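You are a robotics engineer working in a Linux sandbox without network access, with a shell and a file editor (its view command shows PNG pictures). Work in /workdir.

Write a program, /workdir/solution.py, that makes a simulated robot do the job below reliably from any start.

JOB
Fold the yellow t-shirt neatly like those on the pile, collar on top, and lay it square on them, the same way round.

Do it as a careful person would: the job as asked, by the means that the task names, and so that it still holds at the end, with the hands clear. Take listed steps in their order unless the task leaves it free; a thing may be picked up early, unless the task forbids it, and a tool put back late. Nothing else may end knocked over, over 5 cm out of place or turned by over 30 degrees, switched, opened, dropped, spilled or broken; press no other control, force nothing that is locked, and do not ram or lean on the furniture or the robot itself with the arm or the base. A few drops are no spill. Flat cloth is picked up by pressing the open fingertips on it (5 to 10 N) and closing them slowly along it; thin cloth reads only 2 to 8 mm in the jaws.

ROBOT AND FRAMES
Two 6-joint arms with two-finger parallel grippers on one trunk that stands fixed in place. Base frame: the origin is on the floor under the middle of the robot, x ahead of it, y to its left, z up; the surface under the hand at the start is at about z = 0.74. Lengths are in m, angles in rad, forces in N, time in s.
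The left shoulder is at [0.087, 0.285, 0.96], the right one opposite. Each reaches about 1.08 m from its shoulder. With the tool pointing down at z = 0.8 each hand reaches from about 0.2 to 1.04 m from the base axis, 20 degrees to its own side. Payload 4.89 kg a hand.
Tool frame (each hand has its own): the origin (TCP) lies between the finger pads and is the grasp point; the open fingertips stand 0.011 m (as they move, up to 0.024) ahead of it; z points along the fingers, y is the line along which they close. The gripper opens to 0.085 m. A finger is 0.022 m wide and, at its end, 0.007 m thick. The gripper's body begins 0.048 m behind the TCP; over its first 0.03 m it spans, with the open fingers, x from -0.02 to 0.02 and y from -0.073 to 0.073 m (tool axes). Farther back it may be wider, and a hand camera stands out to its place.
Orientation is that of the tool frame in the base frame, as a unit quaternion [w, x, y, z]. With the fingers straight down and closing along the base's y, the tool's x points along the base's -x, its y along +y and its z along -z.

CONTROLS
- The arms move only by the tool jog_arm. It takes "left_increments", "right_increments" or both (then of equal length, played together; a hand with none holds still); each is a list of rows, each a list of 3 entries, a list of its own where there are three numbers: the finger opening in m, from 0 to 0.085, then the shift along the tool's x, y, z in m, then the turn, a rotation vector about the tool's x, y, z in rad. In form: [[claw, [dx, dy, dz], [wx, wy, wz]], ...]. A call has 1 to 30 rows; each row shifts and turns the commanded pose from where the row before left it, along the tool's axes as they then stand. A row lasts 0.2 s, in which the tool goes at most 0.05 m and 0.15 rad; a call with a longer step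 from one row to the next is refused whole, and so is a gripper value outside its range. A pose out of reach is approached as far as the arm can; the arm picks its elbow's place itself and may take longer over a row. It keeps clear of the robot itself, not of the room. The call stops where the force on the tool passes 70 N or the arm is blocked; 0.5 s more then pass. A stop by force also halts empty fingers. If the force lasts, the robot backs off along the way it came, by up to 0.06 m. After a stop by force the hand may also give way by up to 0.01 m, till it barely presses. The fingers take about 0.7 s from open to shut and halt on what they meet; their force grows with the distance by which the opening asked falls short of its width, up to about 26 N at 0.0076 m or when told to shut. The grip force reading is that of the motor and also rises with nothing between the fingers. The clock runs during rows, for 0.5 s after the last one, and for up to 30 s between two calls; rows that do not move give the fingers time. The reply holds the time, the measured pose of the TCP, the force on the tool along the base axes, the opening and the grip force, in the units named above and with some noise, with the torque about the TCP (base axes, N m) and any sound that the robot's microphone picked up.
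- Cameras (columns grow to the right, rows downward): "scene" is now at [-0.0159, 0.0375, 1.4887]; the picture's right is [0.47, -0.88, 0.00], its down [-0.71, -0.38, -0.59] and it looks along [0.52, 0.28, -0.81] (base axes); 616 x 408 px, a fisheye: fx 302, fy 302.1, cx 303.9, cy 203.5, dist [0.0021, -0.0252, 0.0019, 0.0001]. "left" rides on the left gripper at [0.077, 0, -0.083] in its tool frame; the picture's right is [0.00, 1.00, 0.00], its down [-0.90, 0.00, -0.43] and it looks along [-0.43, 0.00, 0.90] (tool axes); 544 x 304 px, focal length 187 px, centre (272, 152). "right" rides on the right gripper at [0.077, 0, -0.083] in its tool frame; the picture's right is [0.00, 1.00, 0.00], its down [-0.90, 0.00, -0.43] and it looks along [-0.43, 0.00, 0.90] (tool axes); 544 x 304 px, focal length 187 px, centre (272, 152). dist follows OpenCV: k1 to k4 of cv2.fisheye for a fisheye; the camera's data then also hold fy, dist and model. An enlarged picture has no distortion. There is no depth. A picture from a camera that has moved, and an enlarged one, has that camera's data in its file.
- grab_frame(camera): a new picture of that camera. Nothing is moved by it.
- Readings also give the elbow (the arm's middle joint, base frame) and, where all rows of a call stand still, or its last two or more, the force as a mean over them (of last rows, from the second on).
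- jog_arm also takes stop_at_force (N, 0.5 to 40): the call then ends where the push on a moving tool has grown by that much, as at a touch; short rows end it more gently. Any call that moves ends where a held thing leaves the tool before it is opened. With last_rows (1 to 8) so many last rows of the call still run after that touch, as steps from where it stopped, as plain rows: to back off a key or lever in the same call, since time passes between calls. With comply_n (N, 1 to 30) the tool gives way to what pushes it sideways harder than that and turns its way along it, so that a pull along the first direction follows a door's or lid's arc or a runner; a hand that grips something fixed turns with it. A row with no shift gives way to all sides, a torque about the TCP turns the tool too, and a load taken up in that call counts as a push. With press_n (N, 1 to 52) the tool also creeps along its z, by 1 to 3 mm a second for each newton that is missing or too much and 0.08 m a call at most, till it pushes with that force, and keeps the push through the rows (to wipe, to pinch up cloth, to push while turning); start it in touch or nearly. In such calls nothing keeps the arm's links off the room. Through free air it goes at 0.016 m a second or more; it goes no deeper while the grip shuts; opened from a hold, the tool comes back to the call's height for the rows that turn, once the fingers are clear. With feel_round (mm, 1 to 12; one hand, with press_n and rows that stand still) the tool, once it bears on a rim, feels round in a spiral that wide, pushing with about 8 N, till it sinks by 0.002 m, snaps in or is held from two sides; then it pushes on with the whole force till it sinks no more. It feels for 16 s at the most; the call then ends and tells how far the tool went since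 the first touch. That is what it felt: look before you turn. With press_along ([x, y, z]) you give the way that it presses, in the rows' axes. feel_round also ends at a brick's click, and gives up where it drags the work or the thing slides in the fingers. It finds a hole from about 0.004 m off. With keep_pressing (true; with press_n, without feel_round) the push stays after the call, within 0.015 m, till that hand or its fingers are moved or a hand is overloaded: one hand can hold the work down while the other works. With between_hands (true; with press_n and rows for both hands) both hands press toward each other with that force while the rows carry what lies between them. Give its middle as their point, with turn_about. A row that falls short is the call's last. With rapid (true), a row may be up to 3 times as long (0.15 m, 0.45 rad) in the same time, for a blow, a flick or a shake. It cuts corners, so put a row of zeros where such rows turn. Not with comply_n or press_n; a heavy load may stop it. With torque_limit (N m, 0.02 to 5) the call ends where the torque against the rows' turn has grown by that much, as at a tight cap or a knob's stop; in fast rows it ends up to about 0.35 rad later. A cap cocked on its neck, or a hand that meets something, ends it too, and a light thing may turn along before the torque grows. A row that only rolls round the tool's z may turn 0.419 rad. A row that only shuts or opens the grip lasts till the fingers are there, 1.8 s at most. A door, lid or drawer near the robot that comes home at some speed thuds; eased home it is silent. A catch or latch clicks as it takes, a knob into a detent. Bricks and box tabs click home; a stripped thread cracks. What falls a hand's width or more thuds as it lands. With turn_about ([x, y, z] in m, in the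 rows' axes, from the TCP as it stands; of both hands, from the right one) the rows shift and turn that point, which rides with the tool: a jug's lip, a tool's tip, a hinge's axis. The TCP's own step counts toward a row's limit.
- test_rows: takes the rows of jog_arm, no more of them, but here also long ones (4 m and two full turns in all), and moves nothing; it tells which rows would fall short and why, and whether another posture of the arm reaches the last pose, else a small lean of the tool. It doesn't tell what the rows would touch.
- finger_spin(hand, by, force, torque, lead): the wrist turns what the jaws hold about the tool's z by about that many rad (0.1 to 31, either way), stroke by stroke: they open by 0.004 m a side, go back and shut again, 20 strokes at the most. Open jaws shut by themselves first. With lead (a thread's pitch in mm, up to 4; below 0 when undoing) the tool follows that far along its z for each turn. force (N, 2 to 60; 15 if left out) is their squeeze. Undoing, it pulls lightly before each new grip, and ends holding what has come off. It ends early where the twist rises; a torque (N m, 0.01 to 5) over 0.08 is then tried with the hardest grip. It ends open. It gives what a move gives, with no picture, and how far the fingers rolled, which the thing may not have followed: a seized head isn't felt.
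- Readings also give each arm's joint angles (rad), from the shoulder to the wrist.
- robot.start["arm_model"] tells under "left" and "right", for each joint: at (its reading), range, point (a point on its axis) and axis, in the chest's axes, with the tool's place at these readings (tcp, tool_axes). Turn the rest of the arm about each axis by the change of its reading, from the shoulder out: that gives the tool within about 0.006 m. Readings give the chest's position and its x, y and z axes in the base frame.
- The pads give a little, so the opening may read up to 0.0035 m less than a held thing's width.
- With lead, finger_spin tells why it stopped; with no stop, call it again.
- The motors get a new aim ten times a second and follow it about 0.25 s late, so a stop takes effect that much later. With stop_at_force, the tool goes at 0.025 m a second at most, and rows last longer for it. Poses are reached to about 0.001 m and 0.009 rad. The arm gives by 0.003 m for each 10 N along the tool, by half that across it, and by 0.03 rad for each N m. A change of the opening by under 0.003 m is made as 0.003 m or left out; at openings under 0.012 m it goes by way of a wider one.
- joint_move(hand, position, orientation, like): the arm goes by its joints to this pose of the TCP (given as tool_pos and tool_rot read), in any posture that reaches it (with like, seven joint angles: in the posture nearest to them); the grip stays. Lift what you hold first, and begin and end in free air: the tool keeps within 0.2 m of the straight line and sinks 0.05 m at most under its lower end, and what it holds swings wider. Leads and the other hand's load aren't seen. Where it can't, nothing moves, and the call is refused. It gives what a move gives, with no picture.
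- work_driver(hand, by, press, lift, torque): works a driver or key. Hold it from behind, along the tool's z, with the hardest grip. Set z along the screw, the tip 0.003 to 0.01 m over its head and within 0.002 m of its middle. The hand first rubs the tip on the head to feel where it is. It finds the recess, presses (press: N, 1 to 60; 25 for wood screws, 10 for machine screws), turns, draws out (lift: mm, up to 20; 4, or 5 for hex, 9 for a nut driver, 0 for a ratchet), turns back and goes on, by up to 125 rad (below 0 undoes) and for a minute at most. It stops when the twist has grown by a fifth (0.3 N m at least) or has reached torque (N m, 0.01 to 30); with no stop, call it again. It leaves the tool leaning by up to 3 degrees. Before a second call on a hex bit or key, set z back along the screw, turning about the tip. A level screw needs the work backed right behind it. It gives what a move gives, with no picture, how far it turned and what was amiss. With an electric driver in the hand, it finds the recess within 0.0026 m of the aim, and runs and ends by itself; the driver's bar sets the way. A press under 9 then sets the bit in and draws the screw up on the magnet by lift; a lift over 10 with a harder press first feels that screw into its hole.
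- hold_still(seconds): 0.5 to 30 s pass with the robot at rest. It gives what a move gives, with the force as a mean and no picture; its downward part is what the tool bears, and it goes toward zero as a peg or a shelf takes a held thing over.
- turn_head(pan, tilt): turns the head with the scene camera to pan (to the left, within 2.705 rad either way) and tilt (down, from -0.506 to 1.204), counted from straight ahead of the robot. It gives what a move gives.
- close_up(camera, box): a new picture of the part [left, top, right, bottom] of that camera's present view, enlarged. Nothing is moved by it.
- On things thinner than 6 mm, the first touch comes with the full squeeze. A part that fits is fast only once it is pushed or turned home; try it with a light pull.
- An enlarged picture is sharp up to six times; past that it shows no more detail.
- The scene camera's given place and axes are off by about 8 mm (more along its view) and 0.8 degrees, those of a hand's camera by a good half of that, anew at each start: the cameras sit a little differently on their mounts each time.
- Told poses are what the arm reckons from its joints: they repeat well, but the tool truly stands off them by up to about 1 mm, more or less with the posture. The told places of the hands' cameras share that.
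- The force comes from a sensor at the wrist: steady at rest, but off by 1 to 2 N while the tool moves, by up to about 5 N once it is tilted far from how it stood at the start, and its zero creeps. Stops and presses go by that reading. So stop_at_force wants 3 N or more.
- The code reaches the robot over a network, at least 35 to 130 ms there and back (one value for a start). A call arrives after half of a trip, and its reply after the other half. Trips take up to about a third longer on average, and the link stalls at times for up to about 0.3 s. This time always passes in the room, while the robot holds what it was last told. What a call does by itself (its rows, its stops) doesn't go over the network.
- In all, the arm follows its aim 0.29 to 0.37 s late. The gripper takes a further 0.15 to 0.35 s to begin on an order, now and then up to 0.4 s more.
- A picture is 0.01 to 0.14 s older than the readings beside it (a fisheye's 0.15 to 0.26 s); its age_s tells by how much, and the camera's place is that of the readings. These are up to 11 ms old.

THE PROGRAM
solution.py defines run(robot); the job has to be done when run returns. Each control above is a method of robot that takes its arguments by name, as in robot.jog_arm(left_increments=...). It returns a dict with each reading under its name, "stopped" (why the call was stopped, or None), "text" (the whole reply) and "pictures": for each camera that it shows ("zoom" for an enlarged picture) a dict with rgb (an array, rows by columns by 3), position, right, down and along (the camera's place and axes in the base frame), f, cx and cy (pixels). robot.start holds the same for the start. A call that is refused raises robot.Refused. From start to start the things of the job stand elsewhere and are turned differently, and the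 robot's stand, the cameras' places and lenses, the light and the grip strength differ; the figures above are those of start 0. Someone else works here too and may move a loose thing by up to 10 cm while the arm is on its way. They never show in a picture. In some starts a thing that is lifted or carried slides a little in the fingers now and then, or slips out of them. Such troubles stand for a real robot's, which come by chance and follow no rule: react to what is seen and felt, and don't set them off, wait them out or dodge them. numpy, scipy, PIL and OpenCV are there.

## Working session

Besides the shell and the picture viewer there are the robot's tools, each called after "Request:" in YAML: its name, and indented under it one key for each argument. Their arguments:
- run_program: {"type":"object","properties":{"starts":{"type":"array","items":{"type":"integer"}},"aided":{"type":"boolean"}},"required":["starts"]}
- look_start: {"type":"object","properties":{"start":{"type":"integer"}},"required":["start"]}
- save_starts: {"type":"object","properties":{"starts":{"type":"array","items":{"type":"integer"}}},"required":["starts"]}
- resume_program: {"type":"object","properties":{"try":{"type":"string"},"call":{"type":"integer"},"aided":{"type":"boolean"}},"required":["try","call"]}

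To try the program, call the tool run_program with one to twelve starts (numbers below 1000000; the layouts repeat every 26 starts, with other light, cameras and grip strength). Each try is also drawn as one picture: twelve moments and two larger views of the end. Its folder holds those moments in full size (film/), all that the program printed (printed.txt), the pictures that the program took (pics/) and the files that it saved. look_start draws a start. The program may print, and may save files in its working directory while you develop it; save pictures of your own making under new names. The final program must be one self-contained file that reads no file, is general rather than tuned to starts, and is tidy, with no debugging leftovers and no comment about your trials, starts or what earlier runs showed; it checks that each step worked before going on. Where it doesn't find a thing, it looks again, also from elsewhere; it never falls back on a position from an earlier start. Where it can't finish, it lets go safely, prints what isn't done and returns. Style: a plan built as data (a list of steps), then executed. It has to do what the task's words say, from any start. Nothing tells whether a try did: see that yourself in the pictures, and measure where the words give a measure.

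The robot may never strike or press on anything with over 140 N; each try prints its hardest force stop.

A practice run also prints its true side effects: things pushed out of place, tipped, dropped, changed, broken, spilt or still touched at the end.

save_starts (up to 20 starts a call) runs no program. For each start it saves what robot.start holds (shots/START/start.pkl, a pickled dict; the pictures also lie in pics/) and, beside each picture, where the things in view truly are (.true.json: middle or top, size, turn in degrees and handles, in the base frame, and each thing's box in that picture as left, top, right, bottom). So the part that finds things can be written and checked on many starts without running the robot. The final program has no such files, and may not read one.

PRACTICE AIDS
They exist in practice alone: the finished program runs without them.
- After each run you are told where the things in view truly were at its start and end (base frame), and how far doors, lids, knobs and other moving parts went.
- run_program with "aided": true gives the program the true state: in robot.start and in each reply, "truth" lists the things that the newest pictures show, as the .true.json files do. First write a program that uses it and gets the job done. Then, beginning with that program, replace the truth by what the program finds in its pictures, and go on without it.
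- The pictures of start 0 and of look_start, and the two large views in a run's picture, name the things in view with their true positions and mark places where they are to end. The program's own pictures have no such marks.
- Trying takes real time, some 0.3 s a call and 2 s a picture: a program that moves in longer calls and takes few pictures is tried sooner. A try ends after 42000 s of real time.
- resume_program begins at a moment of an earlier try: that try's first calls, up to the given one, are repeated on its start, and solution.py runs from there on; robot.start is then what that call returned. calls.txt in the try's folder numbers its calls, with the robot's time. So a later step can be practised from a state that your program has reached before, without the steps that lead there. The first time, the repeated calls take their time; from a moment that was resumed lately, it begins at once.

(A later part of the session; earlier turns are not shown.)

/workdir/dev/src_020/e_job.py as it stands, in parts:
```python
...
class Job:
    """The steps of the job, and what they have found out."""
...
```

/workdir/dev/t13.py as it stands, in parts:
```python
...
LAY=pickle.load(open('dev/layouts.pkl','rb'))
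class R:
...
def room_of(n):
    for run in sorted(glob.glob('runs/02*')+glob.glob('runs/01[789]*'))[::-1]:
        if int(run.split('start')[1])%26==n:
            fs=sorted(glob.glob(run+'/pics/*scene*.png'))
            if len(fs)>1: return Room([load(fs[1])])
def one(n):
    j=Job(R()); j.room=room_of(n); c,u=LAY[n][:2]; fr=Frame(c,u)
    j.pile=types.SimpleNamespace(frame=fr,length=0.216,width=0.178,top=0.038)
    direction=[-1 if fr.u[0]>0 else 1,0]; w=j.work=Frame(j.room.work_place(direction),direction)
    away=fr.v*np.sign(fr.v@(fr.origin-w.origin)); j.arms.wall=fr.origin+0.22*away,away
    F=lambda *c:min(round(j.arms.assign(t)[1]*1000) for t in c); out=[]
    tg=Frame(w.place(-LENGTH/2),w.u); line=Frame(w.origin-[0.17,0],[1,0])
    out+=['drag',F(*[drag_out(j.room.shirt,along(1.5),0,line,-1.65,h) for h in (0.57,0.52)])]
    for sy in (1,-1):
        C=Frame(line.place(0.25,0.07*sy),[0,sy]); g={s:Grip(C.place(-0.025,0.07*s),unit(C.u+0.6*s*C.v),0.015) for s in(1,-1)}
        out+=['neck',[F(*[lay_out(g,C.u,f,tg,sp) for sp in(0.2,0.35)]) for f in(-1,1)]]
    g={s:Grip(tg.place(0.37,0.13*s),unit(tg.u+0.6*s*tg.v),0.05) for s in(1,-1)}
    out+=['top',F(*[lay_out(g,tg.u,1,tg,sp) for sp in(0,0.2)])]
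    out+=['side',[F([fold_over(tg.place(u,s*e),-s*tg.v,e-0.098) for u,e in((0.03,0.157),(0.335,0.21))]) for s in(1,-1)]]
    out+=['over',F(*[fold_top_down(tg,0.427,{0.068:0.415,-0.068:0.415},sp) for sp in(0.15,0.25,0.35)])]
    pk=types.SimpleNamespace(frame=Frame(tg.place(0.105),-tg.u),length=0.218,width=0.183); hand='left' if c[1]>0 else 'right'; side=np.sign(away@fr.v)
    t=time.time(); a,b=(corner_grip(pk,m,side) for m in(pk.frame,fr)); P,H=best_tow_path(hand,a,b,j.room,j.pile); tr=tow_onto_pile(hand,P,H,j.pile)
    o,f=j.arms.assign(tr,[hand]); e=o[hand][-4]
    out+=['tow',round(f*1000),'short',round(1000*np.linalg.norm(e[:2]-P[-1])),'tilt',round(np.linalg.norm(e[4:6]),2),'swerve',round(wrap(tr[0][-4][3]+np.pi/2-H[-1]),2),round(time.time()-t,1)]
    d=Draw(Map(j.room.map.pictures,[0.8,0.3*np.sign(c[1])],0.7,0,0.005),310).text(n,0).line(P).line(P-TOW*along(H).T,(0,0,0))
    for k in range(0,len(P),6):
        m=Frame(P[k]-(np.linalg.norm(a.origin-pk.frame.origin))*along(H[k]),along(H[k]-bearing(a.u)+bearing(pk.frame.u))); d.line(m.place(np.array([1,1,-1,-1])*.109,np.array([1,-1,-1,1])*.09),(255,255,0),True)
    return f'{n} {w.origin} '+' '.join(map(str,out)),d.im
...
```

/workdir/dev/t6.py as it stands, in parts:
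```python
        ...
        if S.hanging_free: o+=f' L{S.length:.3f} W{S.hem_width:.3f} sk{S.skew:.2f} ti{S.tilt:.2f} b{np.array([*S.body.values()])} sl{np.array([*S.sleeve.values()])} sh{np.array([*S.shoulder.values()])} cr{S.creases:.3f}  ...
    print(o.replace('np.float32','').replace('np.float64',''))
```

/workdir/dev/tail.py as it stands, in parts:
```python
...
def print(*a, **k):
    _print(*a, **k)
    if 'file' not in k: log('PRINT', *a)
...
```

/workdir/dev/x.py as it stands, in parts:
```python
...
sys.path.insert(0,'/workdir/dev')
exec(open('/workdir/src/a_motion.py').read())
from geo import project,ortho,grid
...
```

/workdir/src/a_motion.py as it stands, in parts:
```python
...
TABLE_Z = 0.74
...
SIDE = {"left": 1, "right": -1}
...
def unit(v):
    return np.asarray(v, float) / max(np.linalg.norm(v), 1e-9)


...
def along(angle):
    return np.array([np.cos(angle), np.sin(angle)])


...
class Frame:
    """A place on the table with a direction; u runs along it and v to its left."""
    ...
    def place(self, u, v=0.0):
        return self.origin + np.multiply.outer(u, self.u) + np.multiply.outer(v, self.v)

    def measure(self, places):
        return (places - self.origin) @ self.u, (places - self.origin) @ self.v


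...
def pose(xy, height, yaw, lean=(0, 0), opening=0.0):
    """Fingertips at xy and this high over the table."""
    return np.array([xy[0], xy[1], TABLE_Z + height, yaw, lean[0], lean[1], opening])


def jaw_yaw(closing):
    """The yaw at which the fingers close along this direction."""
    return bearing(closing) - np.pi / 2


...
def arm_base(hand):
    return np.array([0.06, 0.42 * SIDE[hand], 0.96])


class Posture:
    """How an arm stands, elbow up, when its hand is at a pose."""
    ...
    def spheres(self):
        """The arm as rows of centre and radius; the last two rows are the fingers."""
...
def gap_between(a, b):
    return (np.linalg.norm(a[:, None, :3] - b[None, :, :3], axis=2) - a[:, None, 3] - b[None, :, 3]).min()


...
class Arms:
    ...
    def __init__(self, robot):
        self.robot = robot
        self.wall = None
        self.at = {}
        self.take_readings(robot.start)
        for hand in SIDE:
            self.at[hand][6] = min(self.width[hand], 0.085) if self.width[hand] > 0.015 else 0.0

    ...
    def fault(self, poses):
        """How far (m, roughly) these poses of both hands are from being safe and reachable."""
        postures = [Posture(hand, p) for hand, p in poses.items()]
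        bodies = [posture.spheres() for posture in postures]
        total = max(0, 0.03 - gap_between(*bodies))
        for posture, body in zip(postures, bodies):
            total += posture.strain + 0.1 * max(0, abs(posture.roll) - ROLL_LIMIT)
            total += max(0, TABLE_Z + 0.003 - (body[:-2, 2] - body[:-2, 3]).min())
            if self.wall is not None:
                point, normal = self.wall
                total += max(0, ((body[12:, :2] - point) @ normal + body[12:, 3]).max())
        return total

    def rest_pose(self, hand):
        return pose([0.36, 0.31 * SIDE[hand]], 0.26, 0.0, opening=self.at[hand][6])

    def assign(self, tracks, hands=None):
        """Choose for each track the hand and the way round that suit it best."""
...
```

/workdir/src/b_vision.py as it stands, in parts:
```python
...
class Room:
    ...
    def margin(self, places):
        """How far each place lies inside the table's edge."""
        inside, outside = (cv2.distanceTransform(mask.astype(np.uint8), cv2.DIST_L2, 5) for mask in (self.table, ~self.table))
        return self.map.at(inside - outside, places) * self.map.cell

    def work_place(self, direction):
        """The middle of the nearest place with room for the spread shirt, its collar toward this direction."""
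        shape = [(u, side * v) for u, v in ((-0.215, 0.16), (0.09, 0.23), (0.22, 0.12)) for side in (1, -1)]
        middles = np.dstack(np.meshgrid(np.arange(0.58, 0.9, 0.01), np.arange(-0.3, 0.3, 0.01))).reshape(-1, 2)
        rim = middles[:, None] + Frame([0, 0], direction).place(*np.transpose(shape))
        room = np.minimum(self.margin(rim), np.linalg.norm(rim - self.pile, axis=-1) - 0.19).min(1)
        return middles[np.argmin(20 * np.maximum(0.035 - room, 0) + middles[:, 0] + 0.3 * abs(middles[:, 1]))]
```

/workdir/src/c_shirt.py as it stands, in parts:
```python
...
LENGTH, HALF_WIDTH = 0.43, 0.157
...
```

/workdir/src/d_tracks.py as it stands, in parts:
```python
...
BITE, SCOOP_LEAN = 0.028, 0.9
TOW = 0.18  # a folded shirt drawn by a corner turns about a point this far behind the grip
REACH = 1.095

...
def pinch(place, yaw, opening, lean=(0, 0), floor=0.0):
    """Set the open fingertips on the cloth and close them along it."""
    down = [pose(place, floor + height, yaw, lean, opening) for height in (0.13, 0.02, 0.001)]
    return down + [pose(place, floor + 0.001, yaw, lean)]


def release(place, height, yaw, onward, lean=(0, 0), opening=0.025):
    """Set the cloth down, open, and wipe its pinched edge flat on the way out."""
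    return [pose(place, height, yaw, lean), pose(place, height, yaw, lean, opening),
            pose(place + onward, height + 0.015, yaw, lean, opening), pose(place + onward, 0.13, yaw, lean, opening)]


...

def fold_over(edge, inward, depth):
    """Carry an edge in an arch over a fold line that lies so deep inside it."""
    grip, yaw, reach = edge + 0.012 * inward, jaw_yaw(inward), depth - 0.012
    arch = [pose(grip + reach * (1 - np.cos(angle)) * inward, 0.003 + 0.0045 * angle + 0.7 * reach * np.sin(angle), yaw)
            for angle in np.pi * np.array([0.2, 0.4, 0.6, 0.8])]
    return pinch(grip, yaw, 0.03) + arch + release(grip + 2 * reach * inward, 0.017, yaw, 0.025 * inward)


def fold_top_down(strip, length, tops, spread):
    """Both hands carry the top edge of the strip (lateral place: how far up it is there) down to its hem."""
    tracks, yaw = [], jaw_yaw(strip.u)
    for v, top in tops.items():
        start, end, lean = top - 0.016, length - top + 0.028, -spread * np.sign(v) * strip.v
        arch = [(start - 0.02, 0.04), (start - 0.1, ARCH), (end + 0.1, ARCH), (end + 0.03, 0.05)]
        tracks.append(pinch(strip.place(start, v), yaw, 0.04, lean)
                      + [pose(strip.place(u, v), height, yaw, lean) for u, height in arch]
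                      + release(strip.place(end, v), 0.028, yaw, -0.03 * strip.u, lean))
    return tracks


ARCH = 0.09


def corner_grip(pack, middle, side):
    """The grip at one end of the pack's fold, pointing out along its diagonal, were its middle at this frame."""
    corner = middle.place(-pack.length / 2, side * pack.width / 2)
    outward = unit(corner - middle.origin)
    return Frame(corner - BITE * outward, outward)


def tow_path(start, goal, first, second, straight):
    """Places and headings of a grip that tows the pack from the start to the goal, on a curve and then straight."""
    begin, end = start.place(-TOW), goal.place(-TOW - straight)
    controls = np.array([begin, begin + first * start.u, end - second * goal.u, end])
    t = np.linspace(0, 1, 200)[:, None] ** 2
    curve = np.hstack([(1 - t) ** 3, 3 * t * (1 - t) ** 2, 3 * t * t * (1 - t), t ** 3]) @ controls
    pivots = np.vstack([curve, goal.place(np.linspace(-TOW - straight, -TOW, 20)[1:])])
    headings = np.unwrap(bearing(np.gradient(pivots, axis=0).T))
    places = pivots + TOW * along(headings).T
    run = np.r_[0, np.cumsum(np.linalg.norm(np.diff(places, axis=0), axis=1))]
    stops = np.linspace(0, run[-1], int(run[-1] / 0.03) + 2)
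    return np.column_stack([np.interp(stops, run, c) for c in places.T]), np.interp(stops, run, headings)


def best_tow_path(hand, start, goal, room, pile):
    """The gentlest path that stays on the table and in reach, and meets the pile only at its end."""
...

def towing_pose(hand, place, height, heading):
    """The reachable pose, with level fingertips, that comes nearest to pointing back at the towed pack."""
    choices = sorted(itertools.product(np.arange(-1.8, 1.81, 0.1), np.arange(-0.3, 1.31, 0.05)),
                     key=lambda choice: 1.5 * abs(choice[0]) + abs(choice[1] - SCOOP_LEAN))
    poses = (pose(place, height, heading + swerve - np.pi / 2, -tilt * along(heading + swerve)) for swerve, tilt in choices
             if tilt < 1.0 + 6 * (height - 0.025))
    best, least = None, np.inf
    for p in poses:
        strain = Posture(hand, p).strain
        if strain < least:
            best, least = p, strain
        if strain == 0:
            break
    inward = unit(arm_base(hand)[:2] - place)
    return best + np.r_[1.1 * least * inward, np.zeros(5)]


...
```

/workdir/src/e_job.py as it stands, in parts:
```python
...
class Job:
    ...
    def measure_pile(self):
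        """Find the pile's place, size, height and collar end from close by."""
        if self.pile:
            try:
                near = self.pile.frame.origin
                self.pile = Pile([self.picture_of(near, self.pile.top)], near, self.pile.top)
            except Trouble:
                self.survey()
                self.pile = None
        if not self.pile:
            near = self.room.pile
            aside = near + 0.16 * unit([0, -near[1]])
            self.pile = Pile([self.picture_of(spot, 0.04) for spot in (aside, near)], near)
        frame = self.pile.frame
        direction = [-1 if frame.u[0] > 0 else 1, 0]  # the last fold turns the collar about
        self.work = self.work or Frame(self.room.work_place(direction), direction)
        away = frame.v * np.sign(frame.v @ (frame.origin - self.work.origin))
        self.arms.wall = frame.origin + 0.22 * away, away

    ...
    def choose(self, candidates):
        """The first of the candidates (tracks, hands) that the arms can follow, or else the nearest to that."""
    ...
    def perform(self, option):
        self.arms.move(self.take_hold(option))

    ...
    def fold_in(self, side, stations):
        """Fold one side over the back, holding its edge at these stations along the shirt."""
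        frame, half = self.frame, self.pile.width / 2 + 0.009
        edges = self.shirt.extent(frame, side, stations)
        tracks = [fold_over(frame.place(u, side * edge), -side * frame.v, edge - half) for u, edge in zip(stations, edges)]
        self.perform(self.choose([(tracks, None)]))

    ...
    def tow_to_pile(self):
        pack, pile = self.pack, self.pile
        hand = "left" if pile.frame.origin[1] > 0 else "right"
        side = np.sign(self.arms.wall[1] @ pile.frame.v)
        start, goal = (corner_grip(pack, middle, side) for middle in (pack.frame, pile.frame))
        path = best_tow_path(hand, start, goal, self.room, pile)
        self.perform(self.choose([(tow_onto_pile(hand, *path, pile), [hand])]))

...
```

View /workdir/dev/v.png

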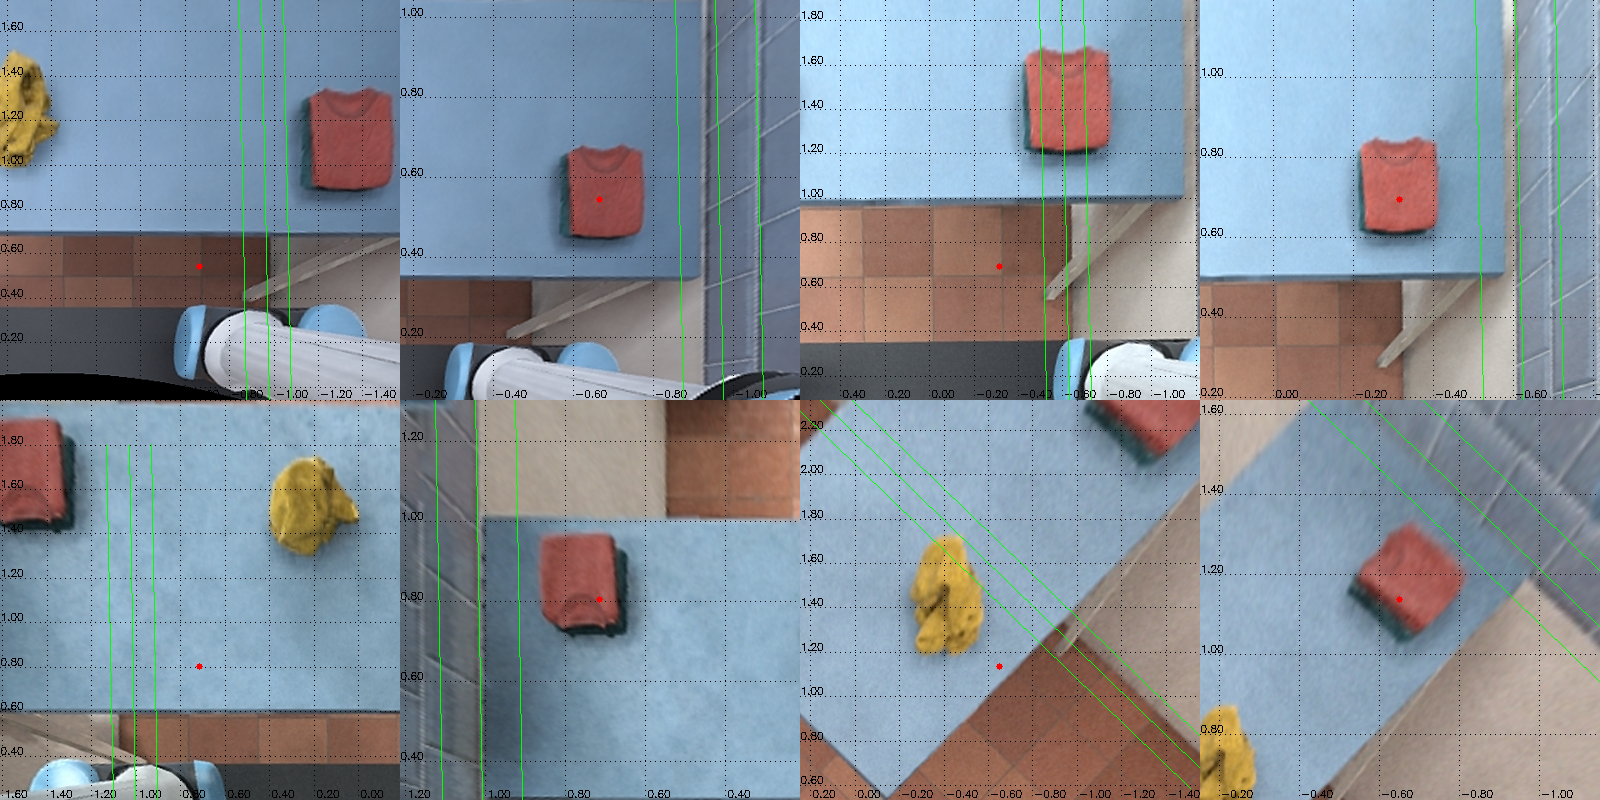

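```bash
cd /workdir; python3 - <<'EOF'
import re
def sub(f,a,b):
    s=open(f).read(); assert s.count(a)==1,(f,a,s.count(a)); open(f,'w').write(s.replace(a,b))
A,D,E='src/a_motion.py','src/d_tracks.py','src/e_job.py'
sub(A,'''            total += max(0, TABLE_Z + 0.003 - (body[:-2, 2] - body[:-2, 3]).min())
            if self.wall is not None:
                point, normal = self.wall
                total += max(0, ((body[12:, :2] - point) @ normal + body[12:, 3]).max())
        return total
''','''            total += self.intrusion(body)
        return total

    def intrusion(self, body, margin=0.0):
        """How far an arm's spheres sink into the table, or come nearer to the wall than the margin."""
        depth = max(0, TABLE_Z + 0.003 - (body[:-2, 2] - body[:-2, 3]).min())
        if self.wall is not None:
            depth += max(0, (self.wall.measure(body[12:, :2])[0] + body[12:, 3]).max() + margin)
        return depth
''')
sub(A,"        self.wall = None\n","        self.wall = None  # a frame that points into it\n")
sub(E,"self.arms.wall = frame.origin + 0.22 * away, away","self.arms.wall = Frame(frame.origin + (self.pile.width / 2 + 0.17) * away, away)")
s=open(D).read()
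i=s.index('def fold_over('); j=s.index('def fold_top_down')
s=s[:i]+'''def fold_over(edge, inward, depth, lean):
    """Carry an edge in an arch over a fold line that lies so deep inside it."""
    grip, yaw, reach = edge + 0.012 * inward, jaw_yaw(inward), depth - 0.012
    arch = [pose(grip + reach * (1 - np.cos(angle)) * inward, 0.003 + 0.0045 * angle + 0.7 * reach * np.sin(angle), yaw, lean)
            for angle in np.pi * np.array([0.2, 0.4, 0.6, 0.8])]
    return pinch(grip, yaw, 0.03, lean) + arch + release(grip + 2 * reach * inward, 0.017, yaw, 0.025 * inward, lean)


'''+s[j:]
s=s.replace("arch = [(start - 0.02, 0.04), (start - 0.1, ARCH), (end + 0.1, ARCH), (end + 0.03, 0.05)]","arch = [(start - 0.02, 0.04), (start - 0.1, 0.09), (end + 0.1, 0.09), (end + 0.03, 0.05)]").replace("ARCH = 0.09\n\n\n","")
i=s.index('def corner_grip'); j=s.index('def tow_path')
s=s[:i]+'''def corner_grips(hand, pack, pile, side):
    """The grip near one end of the pack's fold, pointing away from its middle: as it lies, and as it is to lie."""
    outward = pile.frame.origin - arm_base(hand)[:2]
    short = max(0, np.linalg.norm(outward) - np.sqrt(REACH ** 2 - TOW ** 2))
    aim = Frame(pile.frame.origin - short * unit(outward), pile.frame.u)
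    for inset in np.arange(0, 0.04, 0.002):
        edge = np.array([-pack.length / 2, side * (pack.width / 2 - inset)])
        grips = [Frame(middle.place(*edge - BITE * unit(edge)), middle.place(*edge) - middle.origin)
                 for middle in (pack.frame, aim)]
        if np.linalg.norm(grips[1].origin - arm_base(hand)[:2]) < REACH:
            break
    return grips


'''+s[j:]
i=s.index('def towing_pose')
s=s[:i]+'''def towing_pose(arms, hand, place, height, heading):
    """The pose, with level fingertips, that comes nearest to pointing back at the towed pack."""
    choices = sorted(itertools.product(np.arange(-2.1, 2.11, 0.1), np.arange(-0.3, 1.21, 0.05)),
                     key=lambda choice: 1.5 * abs(choice[0]) + abs(choice[1] - SCOOP_LEAN))
    best, least = None, np.inf
    for swerve, tilt in choices:
        p = pose(place, height, heading + swerve - np.pi / 2, -tilt * along(heading + swerve))
        posture = Posture(hand, p)
        fault = max(0, posture.strain - 0.003)
        if fault < least - 0.001:
            fault += arms.intrusion(posture.spheres(), 0.02)
            if fault < least - 0.001:
                best, least = p, fault
        if least <= 0.001:
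            break
    return best


def tow_onto_pile(arms, hand, places, headings, pile):
    """Slide one finger under the pack's corner, close on all layers, and draw it along the path up onto the pile."""
    start, opening = Frame(places[0], along(headings[0])), 0.045
    low = (opening / 2 + 0.007) * np.sin(SCOOP_LEAN)
    track = [pose(start.place(u), height, headings[0] - np.pi / 2, -SCOOP_LEAN * start.u, jaws) for u, height, jaws in
             ((0.05, 0.12, opening), (0.05, low, opening), (0.025, low, opening), (0, low, opening), (0, low, 0))]
    to_go = np.linalg.norm(places - places[-1], axis=1)
    heights = np.interp(to_go, [0, 0.06, 0.34, 0.42], [pile.top + 0.02, pile.top + 0.042, pile.top + 0.042, 0.03])
    track += [towing_pose(arms, hand, *point) for point in zip(places[1:], heights[1:], headings[1:])]
    last = track[-1]
    back = 0.045 * along(last[3] + np.pi / 2)
    return [track + [last + [*shift, rise, 0, 0, 0, 0.03] for shift, rise in (([0, 0], 0.004), (back, 0.006), (back, 0.1))]]
'''
s=s.replace("REACH = 1.095","REACH = 1.1")
open(D,'w').write(s)
sub(E,'''        side = np.sign(self.arms.wall[1] @ pile.frame.v)
        start, goal = (corner_grip(pack, middle, side) for middle in (pack.frame, pile.frame))
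        path = best_tow_path(hand, start, goal, self.room, pile)
        self.perform(self.choose([(tow_onto_pile(hand, *path, pile), [hand])]))''','''        start, goal = corner_grips(hand, pack, pile, np.sign(self.arms.wall.u @ pile.frame.v))
        path = best_tow_path(hand, start, goal, self.room, pile)
        self.perform(self.choose([(tow_onto_pile(self.arms, hand, *path, pile), [hand])]))''')
sub(E,'''        tracks = [fold_over(frame.place(u, side * edge), -side * frame.v, edge - half) for u, edge in zip(stations, edges)]
        self.perform(self.choose([(tracks, None)]))''','''        self.perform(self.choose(([fold_over(frame.place(u, side * edge), -side * frame.v, edge - half,
                                             spread * np.sign(self.length / 2 - u) * frame.u)
                                   for u, edge in zip(stations, edges)], None) for spread in (0, 0.2, 0.4)))''')
T='dev/t13.py'
sub(T,"j.arms.wall=fr.origin+0.22*away,away","j.arms.wall=Frame(fr.origin+0.259*away,away)")
sub(T,"[F([fold_over(tg.place(u,s*e),-s*tg.v,e-0.098) for u,e in((0.03,0.157),(0.335,0.21))]) for s in(1,-1)]","[F(*[[fold_over(tg.place(u,s*e),-s*tg.v,e-0.098,sp*np.sign(0.2-u)*tg.u) for u,e in((0.03,0.157),(0.335,0.21))] for sp in(0,0.2,0.4)]) for s in(1,-1)]")
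sub(T,"a,b=(corner_grip(pk,m,side) for m in(pk.frame,fr))","a,b=corner_grips(hand,pk,j.pile,side)")
sub(T,"tow_onto_pile(hand,P,H,j.pile)","tow_onto_pile(j.arms,hand,P,H,j.pile)")
EOF
time python3 dev/t13.py
```

```text
0 [0.75 0.  ] drag 0 neck [0, 0] neck [0, 0] top 0 side [0, 0] over 0 tow 3 short 0 tilt 0.85 swerve -0.1 0.5
1 [0.58 0.  ] drag 0 neck [0, 0] neck [0, 0] top 0 side [0, 0] over 0 tow 3 short 0 tilt 0.85 swerve -0.1 0.4
2 [ 0.66 -0.07] drag 0 neck [0, 0] neck [0, 0] top 0 side [0, 0] over 0 tow 22 short 0 tilt 1.08 swerve -1.7 2.4
3 [0.6 0. ] drag 0 neck [0, 0] neck [0, 0] top 0 side [0, 0] over 0 tow 3 short 0 tilt 0.85 swerve -0.1 0.4
4 [ 0.58 -0.01] drag 0 neck [0, 0] neck [0, 0] top 0 side [0, 0] over 0 tow 3 short 0 tilt 0.85 swerve -0.1 0.4
5 [0.65 0.  ] drag 0 neck [0, 0] neck [0, 0] top 0 side [0, 0] over 0 tow 3 short 0 tilt 0.85 swerve -0.1 0.4
6 [0.58 0.  ] drag 0 neck [0, 0] neck [0, 0] top 0 side [0, 0] over 0 tow 3 short 0 tilt 0.85 swerve -0.1 0.4
7 [0.75 0.16] drag 0 neck [1, 0] neck [0, 0] top 0 side [0, 26] over 0 tow 0 short 0 tilt 0.0 swerve 0.0 0.6
8 [0.67 0.06] drag 0 neck [0, 0] neck [0, 0] top 0 side [0, 0] over 0 tow 26 short 0 tilt 1.08 swerve -1.6 2.6
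9 [0.7 0. ] drag 0 neck [0, 0] neck [0, 0] top 0 side [0, 0] over 0 tow 3 short 0 tilt 0.85 swerve -0.1 0.4
10 [0.67 0.01] drag 0 neck [0, 0] neck [0, 0] top 0 side [0, 0] over 0 tow 19 short 0 tilt 1.08 swerve -1.7 2.4
11 [0.58 0.  ] drag 0 neck [0, 0] neck [0, 0] top 0 side [0, 0] over 0 tow 3 short 0 tilt 0.85 swerve -0.1 0.4
12 [ 0.76 -0.16] drag 0 neck [0, 0] neck [5, 0] top 0 side [36, 0] over 0 tow 3 short 0 tilt 0.85 swerve -0.1 0.5
13 [0.58 0.  ] drag 0 neck [0, 0] neck [0, 0] top 0 side [0, 0] over 0 tow 3 short 0 tilt 0.85 swerve -0.1 0.4
14 [0.58 0.  ] drag 0 neck [0, 0] neck [0, 0] top 0 side [0, 0] over 0 tow 0 short 0 tilt 0.04 swerve 0.0 0.5
15 [0.58 0.  ] drag 0 neck [0, 0] neck [0, 0] top 0 side [0, 0] over 0 tow 3 short 0 tilt 0.85 swerve -0.1 0.4
16 [0.58 0.  ] drag 0 neck [0, 0] neck [0, 0] top 0 side [0, 0] over 0 tow 0 short 0 tilt 0.1 swerve 0.0 0.5
17 [0.58 0.  ] drag 0 neck [0, 0] neck [0, 0] top 0 side [0, 0] over 0 tow 3 short 0 tilt 0.85 swerve -0.1 0.4
18 [0.58 0.  ] drag 0 neck [0, 0] neck [0, 0] top 0 side [0, 0] over 0 tow 3 short 0 tilt 0.85 swerve -0.1 0.4
19 [0.66 0.15] drag 0 neck [0, 0] neck [0, 0] top 0 side [0, 0] over 0 tow 30 short 0 tilt 0.98 swerve -1.3 2.2
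20 [0.7 0. ] drag 0 neck [0, 0] neck [0, 0] top 0 side [0, 0] over 0 tow 3 short 0 tilt 0.85 swerve -0.1 0.4
21 [0.58 0.  ] drag 0 neck [0, 0] neck [0, 0] top 0 side [0, 0] over 0 tow 0 short 0 tilt 0.3 swerve 0.0 0.4
22 [0.6 0. ] drag 0 neck [0, 0] neck [0, 0] top 0 side [0, 0] over 0 tow 3 short 0 tilt 0.85 swerve -0.1 0.4
23 [0.58 0.  ] drag 0 neck [0, 0] neck [0, 0] top 0 side [0, 0] over 0 tow 3 short 0 tilt 0.85 swerve -0.1 0.4
24 [0.58 0.  ] drag 0 neck [0, 0] neck [0, 0] top 0 side [0, 0] over 0 tow 3 short 0 tilt 0.85 swerve -0.1 0.4
25 [0.58 0.  ] drag 0 neck [0, 0] neck [0, 0] top 0 side [0, 0] over 0 tow 0 short 0 tilt 0.21 swerve 0.0 0.4
real	0m32.257s
user	1m0.746s
sys	0m0.147s
```

View /workdir/dev/v.png

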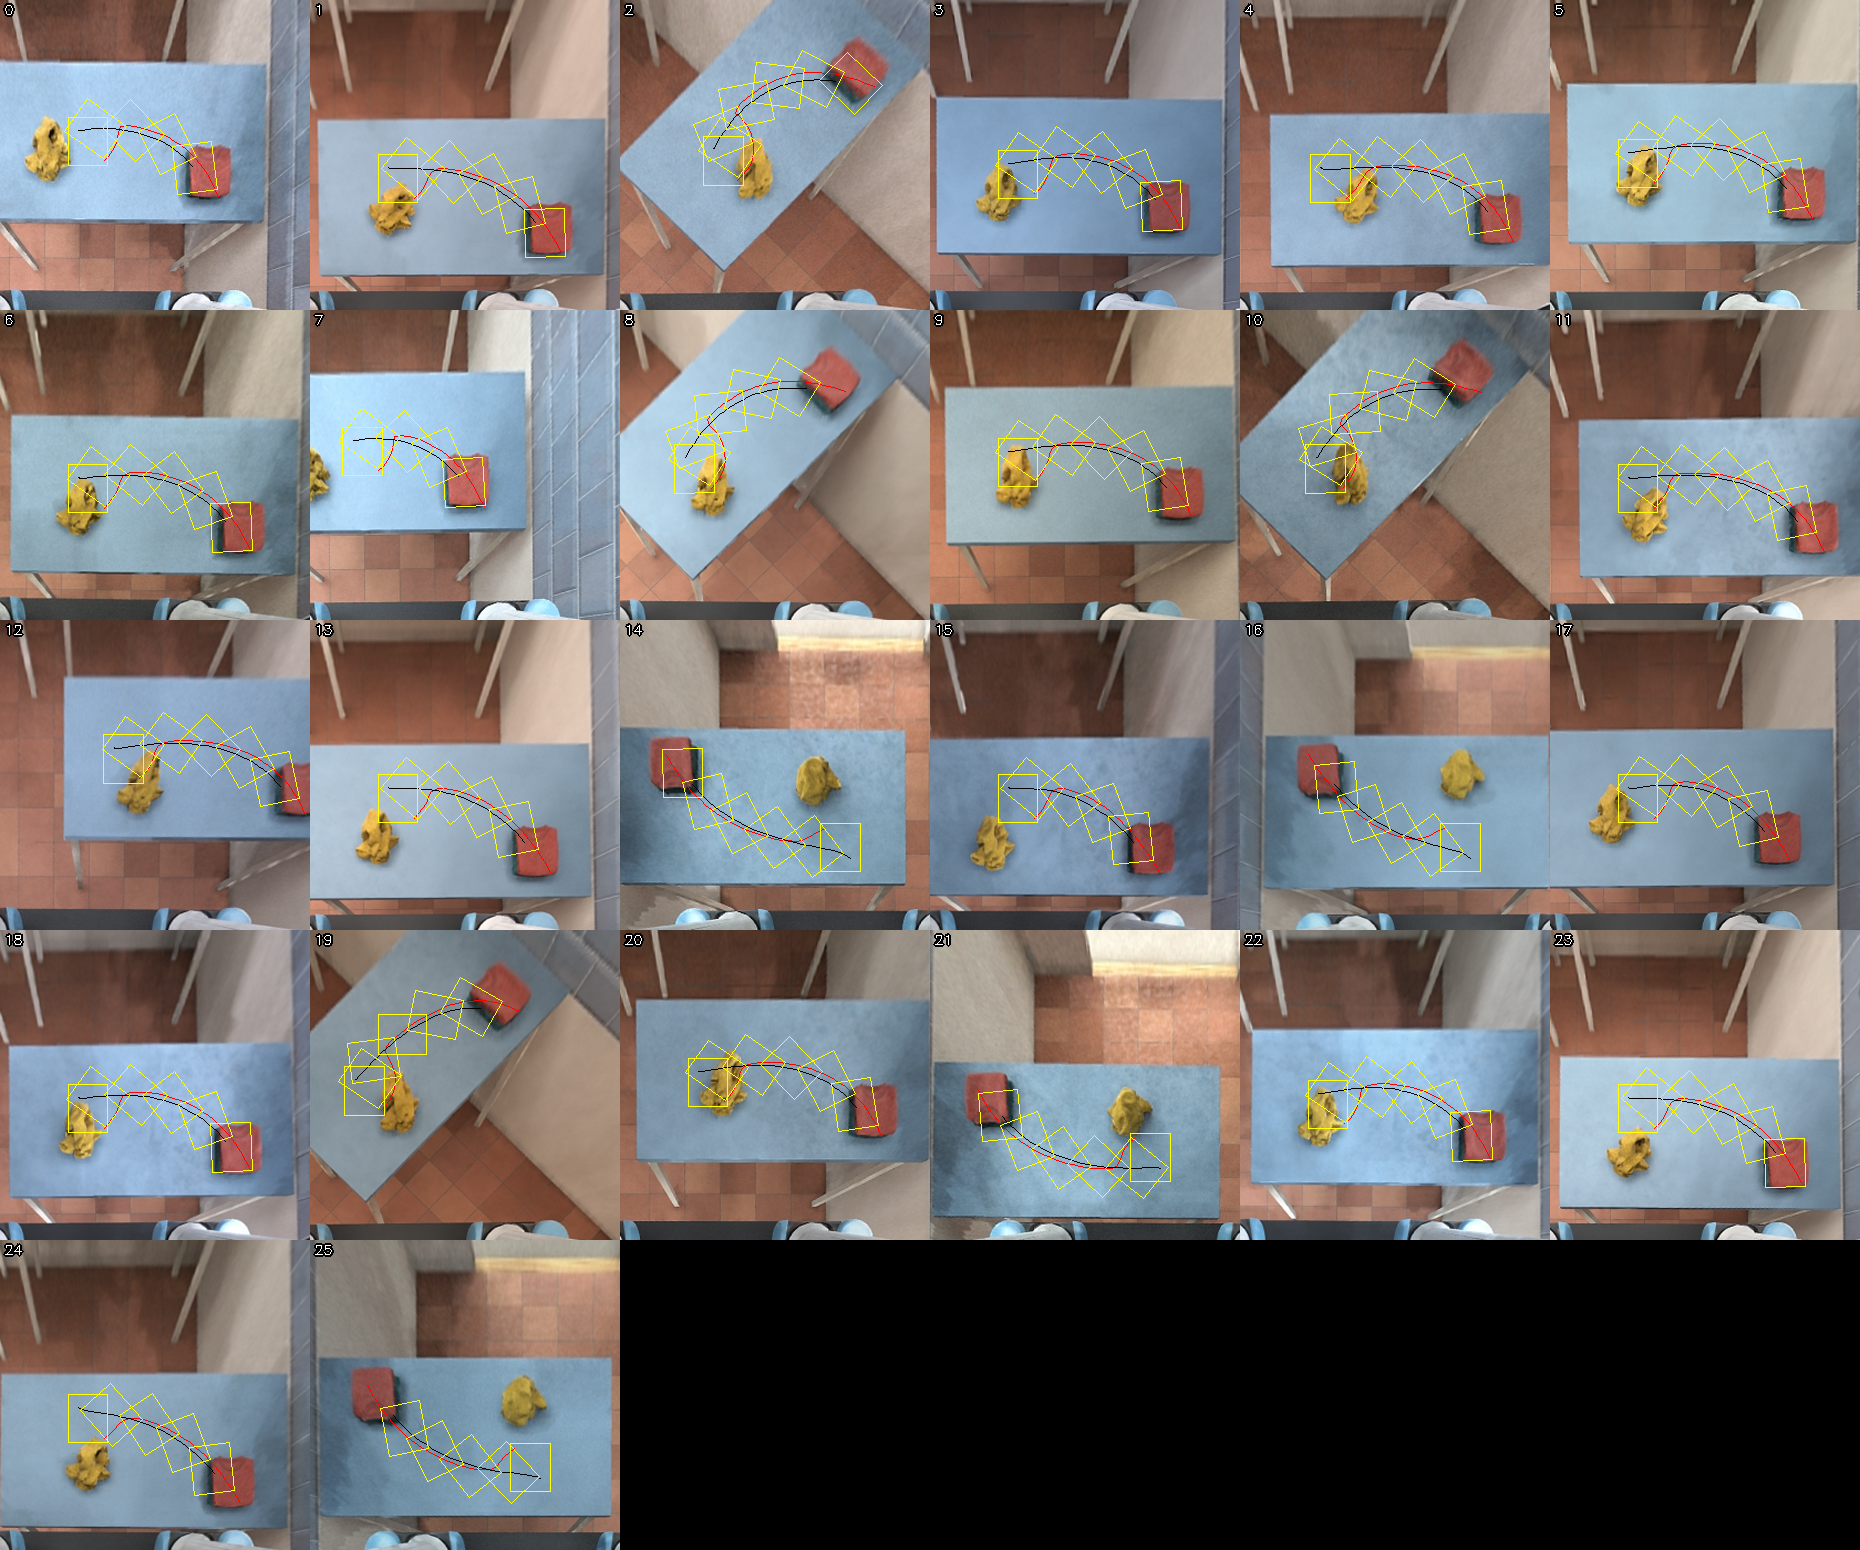

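```bash
cd /workdir; cat > dev/t15.py <<'EOF'
src=open('dev/t13.py').read().split('def one')[0]; exec(src)
def setup(n):
    j=Job(R()); j.room=room_of(n); c,u=LAY[n][:2]; fr=Frame(c,u)
    j.pile=types.SimpleNamespace(frame=fr,length=0.216,width=0.178,top=0.038)
    direction=[-1 if fr.u[0]>0 else 1,0]; w=j.work=Frame(j.room.work_place(direction),direction)
    away=fr.v*np.sign(fr.v@(fr.origin-w.origin)); j.arms.wall=Frame(fr.origin+0.259*away,away)
    return j,Frame(w.place(-LENGTH/2),w.u)
def detail(j,o):
    rest={h:j.arms.rest_pose(h) for h in SIDE}
    for ps in zip(*o.values()):
        P={**rest,**dict(zip(o,ps))}; po={h:Posture(h,p) for h,p in P.items()}
        print(round(1000*j.arms.fault(P)),'gap',round(gap_between(*[q.spheres() for q in po.values()]),3),*[(h,P[h],round(po[h].strain,3),round(po[h].roll,2),round(j.arms.intrusion(po[h].spheres()),3)) for h in o])
if __name__=='__main__':
  j,tg=setup(19); fr=j.pile.frame
  pk=types.SimpleNamespace(frame=Frame(tg.place(0.105),-tg.u),length=0.218,width=0.183); hand='right'; side=np.sign(j.arms.wall.u@fr.v)
  a,b=corner_grips(hand,pk,j.pile,side); P,H=best_tow_path(hand,a,b,j.room,j.pile); tr=tow_onto_pile(j.arms,hand,P,H,j.pile)
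  detail(j,j.arms.assign(tr,[hand])[0])
  j,tg=setup(12); s=1
  for sp in (0,0.3): detail(j,j.arms.assign([fold_over(tg.place(u,s*e),-s*tg.v,e-0.098,sp*np.sign(0.2-u)*tg.u) for u,e in((0.03,0.157),(0.335,0.21))])[0])
EOF
python3 dev/t15.py | sed 's/array//g; s/np.float64//g'
```

```text
0 gap 0.241 ('right', ([ 0.644,  0.044,  0.86 , -0.871,  0.689,  0.579,  0.045]), 0, (-1.39), 0)
0 gap 0.284 ('right', ([ 0.644,  0.044,  0.763, -0.871,  0.689,  0.579,  0.045]), 0, (-1.39), 0)
0 gap 0.284 ('right', ([ 0.663,  0.06 ,  0.763, -0.871,  0.689,  0.579,  0.045]), 0, (-1.4), 0)
0 gap 0.285 ('right', ([ 0.683,  0.076,  0.763, -0.871,  0.689,  0.579,  0.045]), 0, (-1.4), 0)
0 gap 0.285 ('right', ([ 0.683,  0.076,  0.763, -0.871,  0.689,  0.579,  0.   ]), 0, (-1.4), 0)
0 gap 0.319 ('right', ([ 0.703,  0.056,  0.77 , -0.709,  0.586,  0.683,  0.   ]), 0, (-1.22), 0)
0 gap 0.359 ('right', ([ 0.727,  0.038,  0.77 , -0.546,  0.467,  0.769,  0.   ]), 0, (-1.02), 0)
0 gap 0.401 ('right', ([ 0.753,  0.025,  0.77 , -0.383,  0.336,  0.835,  0.   ]), 0, (-0.8), 0)
0 gap 0.415 ('right', ([ 0.781,  0.016,  0.77 , -0.22 ,  0.196,  0.878,  0.   ]), 0, (-0.55), 0)
0 gap 0.418 ('right', ([ 0.81 ,  0.012,  0.77 , -0.057,  0.051,  0.899,  0.   ]), 0, (-0.28), 0)
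0 gap 0.415 ('right', ([ 0.839,  0.013,  0.77 ,  0.106, -0.095,  0.895,  0.   ]), 0, (-0.01), 0)
0 gap 0.411 ('right', ([ 0.868,  0.018,  0.77 ,  0.269, -0.239,  0.868,  0.   ]), 0, (0.24), 0)
0 gap 0.412 ('right', ([ 0.896,  0.028,  0.77 ,  0.232, -0.171,  0.895,  0.   ]), 0, (0.15), 0)
0 gap 0.409 ('right', ([ 0.921,  0.042,  0.77 ,  0.095, -0.05 ,  0.915,  0.   ]), 0, (-0.09), 0)
0 gap 0.399 ('right', ([ 0.946,  0.058,  0.77 , -0.144,  0.129,  0.891,  0.   ]), 0, (-0.46), 0)
0 gap 0.403 ('right', ([ 0.973,  0.053,  0.77 , -0.259,  0.266,  0.888,  0.   ]), 0, (-0.64), 0)
0 gap 0.41 ('right', ([ 0.994,  0.033,  0.77 , -0.365,  0.357,  0.858,  0.   ]), 0, (-0.75), 0)
0 gap 0.416 ('right', ([ 1.014,  0.011,  0.77 , -0.481,  0.453,  0.814,  0.   ]), 0, (-0.86), 0)
0 gap 0.421 ('right', ([ 1.032, -0.011,  0.77 , -0.6  ,  0.508,  0.743,  0.   ]), 0, (-0.95), 0)
0 gap 0.425 ('right', ([ 1.05 , -0.035,  0.77 , -0.722,  0.595,  0.676,  0.   ]), 0, (-1.06), 0)
0 gap 0.429 ('right', ([ 1.067, -0.058,  0.77 , -0.845,  0.711,  0.611,  0.   ]), 0, (-1.16), 0)
0 gap 0.434 ('right', ([ 1.084, -0.083,  0.77 , -0.969,  0.818,  0.534,  0.   ]), 0, (-1.26), 0)
3 gap 0.443 ('right', ([ 1.099, -0.108,  0.77 , -1.096,  0.928,  0.469,  0.   ]), (0.003), (-1.36), 0)
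8 gap 0.448 ('right', ([ 1.114, -0.133,  0.77 , -1.224,  0.979,  0.35 ,  0.   ]), (0.008), (-1.44), 0)
12 gap 0.452 ('right', ([ 1.127, -0.159,  0.787, -1.255,  0.989,  0.321,  0.   ]), (0.012), (-1.44), 0)
15 gap 0.454 ('right', ([ 1.139, -0.186,  0.804, -1.287,  1.038,  0.297,  0.   ]), (0.015), (-1.45), 0)
18 gap 0.455 ('right', ([ 1.15 , -0.213,  0.82 , -1.322,  1.057,  0.266,  0.   ]), (0.018), (-1.46), 0)
23 gap 0.455 ('right', ([ 1.159, -0.241,  0.82 , -1.36 ,  1.066,  0.226,  0.   ]), (0.023), (-1.47), 0)
26 gap 0.455 ('right', ([ 1.167, -0.269,  0.82 , -1.401,  1.075,  0.182,  0.   ]), (0.026), (-1.48), 0)
29 gap 0.455 ('right', ([ 1.173, -0.298,  0.82 , -1.346,  1.063,  0.239,  0.   ]), (0.029), (-1.43), 0)
30 gap 0.455 ('right', ([ 1.177, -0.327,  0.82 , -1.393,  1.073,  0.189,  0.   ]), (0.03), (-1.44), 0)
29 gap 0.455 ('right', ([ 1.178, -0.356,  0.82 , -1.445,  1.082,  0.134,  0.   ]), (0.029), (-1.46), 0)
27 gap 0.456 ('right', ([ 1.178, -0.386,  0.82 , -1.5  ,  1.087,  0.076,  0.   ]), (0.027), (-1.48), 0)
24 gap 0.457 ('right', ([ 1.175, -0.415,  0.82 , -1.459,  1.083,  0.118,  0.   ]), (0.024), (-1.43), 0)
19 gap 0.457 ('right', ([ 1.17 , -0.444,  0.82 , -1.521,  1.089,  0.051,  0.   ]), (0.019), (-1.46), 0)
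12 gap 0.458 ('right', ([ 1.162, -0.472,  0.82 , -1.586,  1.09 , -0.018,  0.   ]), (0.012), (-1.48), 0)
4 gap 0.459 ('right', ([ 1.152, -0.499,  0.819, -1.555,  1.09 ,  0.014,  0.   ]), (0.004), (-1.44), 0)
0 gap 0.462 ('right', ([ 1.14 , -0.526,  0.808, -1.425,  1.02 ,  0.13 ,  0.   ]), 0, (-1.31), 0)
0 gap 0.464 ('right', ([ 1.13 , -0.552,  0.798, -1.37 ,  0.961,  0.17 ,  0.   ]), 0, (-1.23), 0)
0 gap 0.464 ('right', ([ 1.13 , -0.552,  0.802, -1.37 ,  0.922,  0.175,  0.03 ]), 0, (-1.22), 0)
0 gap 0.466 ('right', ([ 1.086, -0.561,  0.804, -1.37 ,  0.882,  0.18 ,  0.03 ]), 0, (-1.18), 0)
0 gap 0.466 ('right', ([ 1.086, -0.561,  0.898, -1.37 ,  0.882,  0.18 ,  0.03 ]), 0, (-1.18), 0)
36 gap -0.006 ('right', ([ 0.945, -0.305,  0.87 ,  0.   ,  0.   ,  0.   ,  0.03 ]), 0, (0.02), 0) ('left', ([ 0.64 , -0.358,  0.87 ,  0.   ,  0.167, -0.224,  0.03 ]), 0, (0.79), 0)
0 gap 0.04 ('right', ([ 0.945, -0.305,  0.76 ,  0.   ,  0.   ,  0.   ,  0.03 ]), 0, (0.02), 0) ('left', ([ 0.64 , -0.358,  0.76 ,  0.   ,  0.143, -0.192,  0.03 ]), 0, (0.79), 0)
0 gap 0.044 ('right', ([ 0.945, -0.305,  0.741,  0.   ,  0.   ,  0.   ,  0.03 ]), 0, (0.02), 0) ('left', ([ 0.64 , -0.358,  0.745,  0.   ,  0.143, -0.192,  0.03 ]), 0, (0.79), 0)
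0 gap 0.044 ('right', ([ 0.945, -0.305,  0.741,  0.   ,  0.   ,  0.   ,  0.   ]), 0, (0.02), 0) ('left', ([ 0.64 , -0.358,  0.745,  0.   ,  0.143, -0.192,  0.   ]), 0, (0.79), 0)
10 gap 0.02 ('right', ([ 0.945, -0.296,  0.765,  0.   ,  0.   ,  0.   ,  0.   ]), 0, (0.01), 0) ('left', ([ 0.64 , -0.339,  0.787,  0.   ,  0.121, -0.159,  0.   ]), 0, (0.77), 0)
12 gap 0.018 ('right', ([ 0.945, -0.273,  0.78 ,  0.   ,  0.   ,  0.   ,  0.   ]), 0, (-0.02), 0) ('left', ([ 0.64 , -0.289,  0.815,  0.   ,  0.025, -0.031,  0.   ]), 0, (0.74), 0)
0 gap 0.039 ('right', ([ 0.945, -0.243,  0.783,  0.   ,  0.   ,  0.   ,  0.   ]), 0, (-0.05), 0) ('left', ([ 0.64 , -0.227,  0.818,  0.   ,  0.   , -0.   ,  0.   ]), 0, (0.69), 0)
0 gap 0.063 ('right', ([ 0.945, -0.22 ,  0.774,  0.   ,  0.   ,  0.   ,  0.   ]), 0, (-0.07), 0) ('left', ([ 0.64 , -0.177,  0.795,  0.   ,  0.   , -0.   ,  0.   ]), 0, (0.64), 0)
0 gap 0.078 ('right', ([ 0.945, -0.211,  0.757,  0.   ,  0.   ,  0.   ,  0.   ]), 0, (-0.08), 0) ('left', ([ 0.64 , -0.158,  0.757,  0.   ,  0.   , -0.   ,  0.   ]), 0, (0.62), 0)
0 gap 0.078 ('right', ([ 0.945, -0.211,  0.757,  0.   ,  0.   ,  0.   ,  0.025]), 0, (-0.08), 0) ('left', ([ 0.64 , -0.158,  0.757,  0.   ,  0.   , -0.   ,  0.025]), 0, (0.62), 0)
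0 gap 0.092 ('right', ([ 0.945, -0.186,  0.772,  0.   ,  0.039,  0.01 ,  0.025]), 0, (-0.11), 0) ('left', ([ 0.64 , -0.133,  0.772,  0.   ,  0.   , -0.   ,  0.025]), 0, (0.59), 0)
0 gap 0.097 ('right', ([ 0.945, -0.186,  0.87 ,  0.   ,  0.077,  0.02 ,  0.025]), 0, (-0.11), 0) ('left', ([ 0.64 , -0.133,  0.87 ,  0.   ,  0.   , -0.   ,  0.025]), 0, (0.59), 0)
61 gap -0.031 ('right', ([ 0.945, -0.305,  0.87 ,  0.   ,  0.017,  0.041,  0.03 ]), 0, (0.03), 0) ('left', ([ 0.64 , -0.358,  0.87 ,  0.   ,  0.372, -0.096,  0.03 ]), 0, (0.82), 0)
42 gap -0.012 ('right', ([ 0.945, -0.305,  0.76 ,  0.   , -0.062,  0.031,  0.03 ]), 0, (0.03), 0) ('left', ([ 0.64 , -0.358,  0.76 ,  0.   ,  0.348, -0.064,  0.03 ]), 0, (0.82), 0)
38 gap -0.008 ('right', ([ 0.945, -0.305,  0.742,  0.   , -0.062,  0.031,  0.03 ]), 0, (0.03), 0) ('left', ([ 0.64 , -0.358,  0.746,  0.   ,  0.348, -0.064,  0.03 ]), 0, (0.82), 0)
38 gap -0.008 ('right', ([ 0.945, -0.305,  0.742,  0.   , -0.062,  0.031,  0.   ]), 0, (0.03), 0) ('left', ([ 0.64 , -0.358,  0.746,  0.   ,  0.348, -0.064,  0.   ]), 0, (0.82), 0)
68 gap -0.038 ('right', ([ 0.945, -0.296,  0.765,  0.   , -0.062,  0.033,  0.   ]), 0, (0.02), 0) ('left', ([ 0.64 , -0.339,  0.787,  0.   ,  0.3  , -0.   ,  0.   ]), 0, (0.82), 0)
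56 gap -0.026 ('right', ([ 0.945, -0.273,  0.78 ,  0.   , -0.024,  0.046,  0.   ]), 0, (-0.0), 0) ('left', ([ 0.64 , -0.289,  0.815,  0.   ,  0.3  , -0.   ,  0.   ]), 0, (0.78), 0)
34 gap -0.004 ('right', ([ 0.945, -0.243,  0.783,  0.   , -0.025,  0.055,  0.   ]), 0, (-0.03), 0) ('left', ([ 0.64 , -0.227,  0.818,  0.   ,  0.3  , -0.   ,  0.   ]), 0, (0.72), 0)
2 gap 0.028 ('right', ([ 0.945, -0.22 ,  0.774,  0.   ,  0.012,  0.071,  0.   ]), 0, (-0.05), 0) ('left', ([ 0.64 , -0.177,  0.795,  0.   ,  0.3  , -0.   ,  0.   ]), 0, (0.68), 0)
0 gap 0.045 ('right', ([ 0.945, -0.211,  0.757,  0.   ,  0.011,  0.074,  0.   ]), 0, (-0.06), 0) ('left', ([ 0.64 , -0.158,  0.757,  0.   ,  0.3  , -0.   ,  0.   ]), 0, (0.66), 0)
0 gap 0.045 ('right', ([ 0.945, -0.211,  0.757,  0.   ,  0.011,  0.074,  0.025]), 0, (-0.06), 0) ('left', ([ 0.64 , -0.158,  0.757,  0.   ,  0.3  , -0.   ,  0.025]), 0, (0.66), 0)
0 gap 0.049 ('right', ([ 0.945, -0.186,  0.772,  0.   ,  0.009,  0.082,  0.025]), 0, (-0.09), 0) ('left', ([ 0.64 , -0.133,  0.772,  0.   ,  0.3  , -0.   ,  0.025]), 0, (0.63), 0)
0 gap 0.064 ('right', ([ 0.945, -0.186,  0.87 ,  0.   ,  0.087,  0.102,  0.025]), 0, (-0.09), 0) ('left', ([ 0.64 , -0.133,  0.87 ,  0.   ,  0.3  , -0.   ,  0.025]), 0, (0.63), 0)
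```

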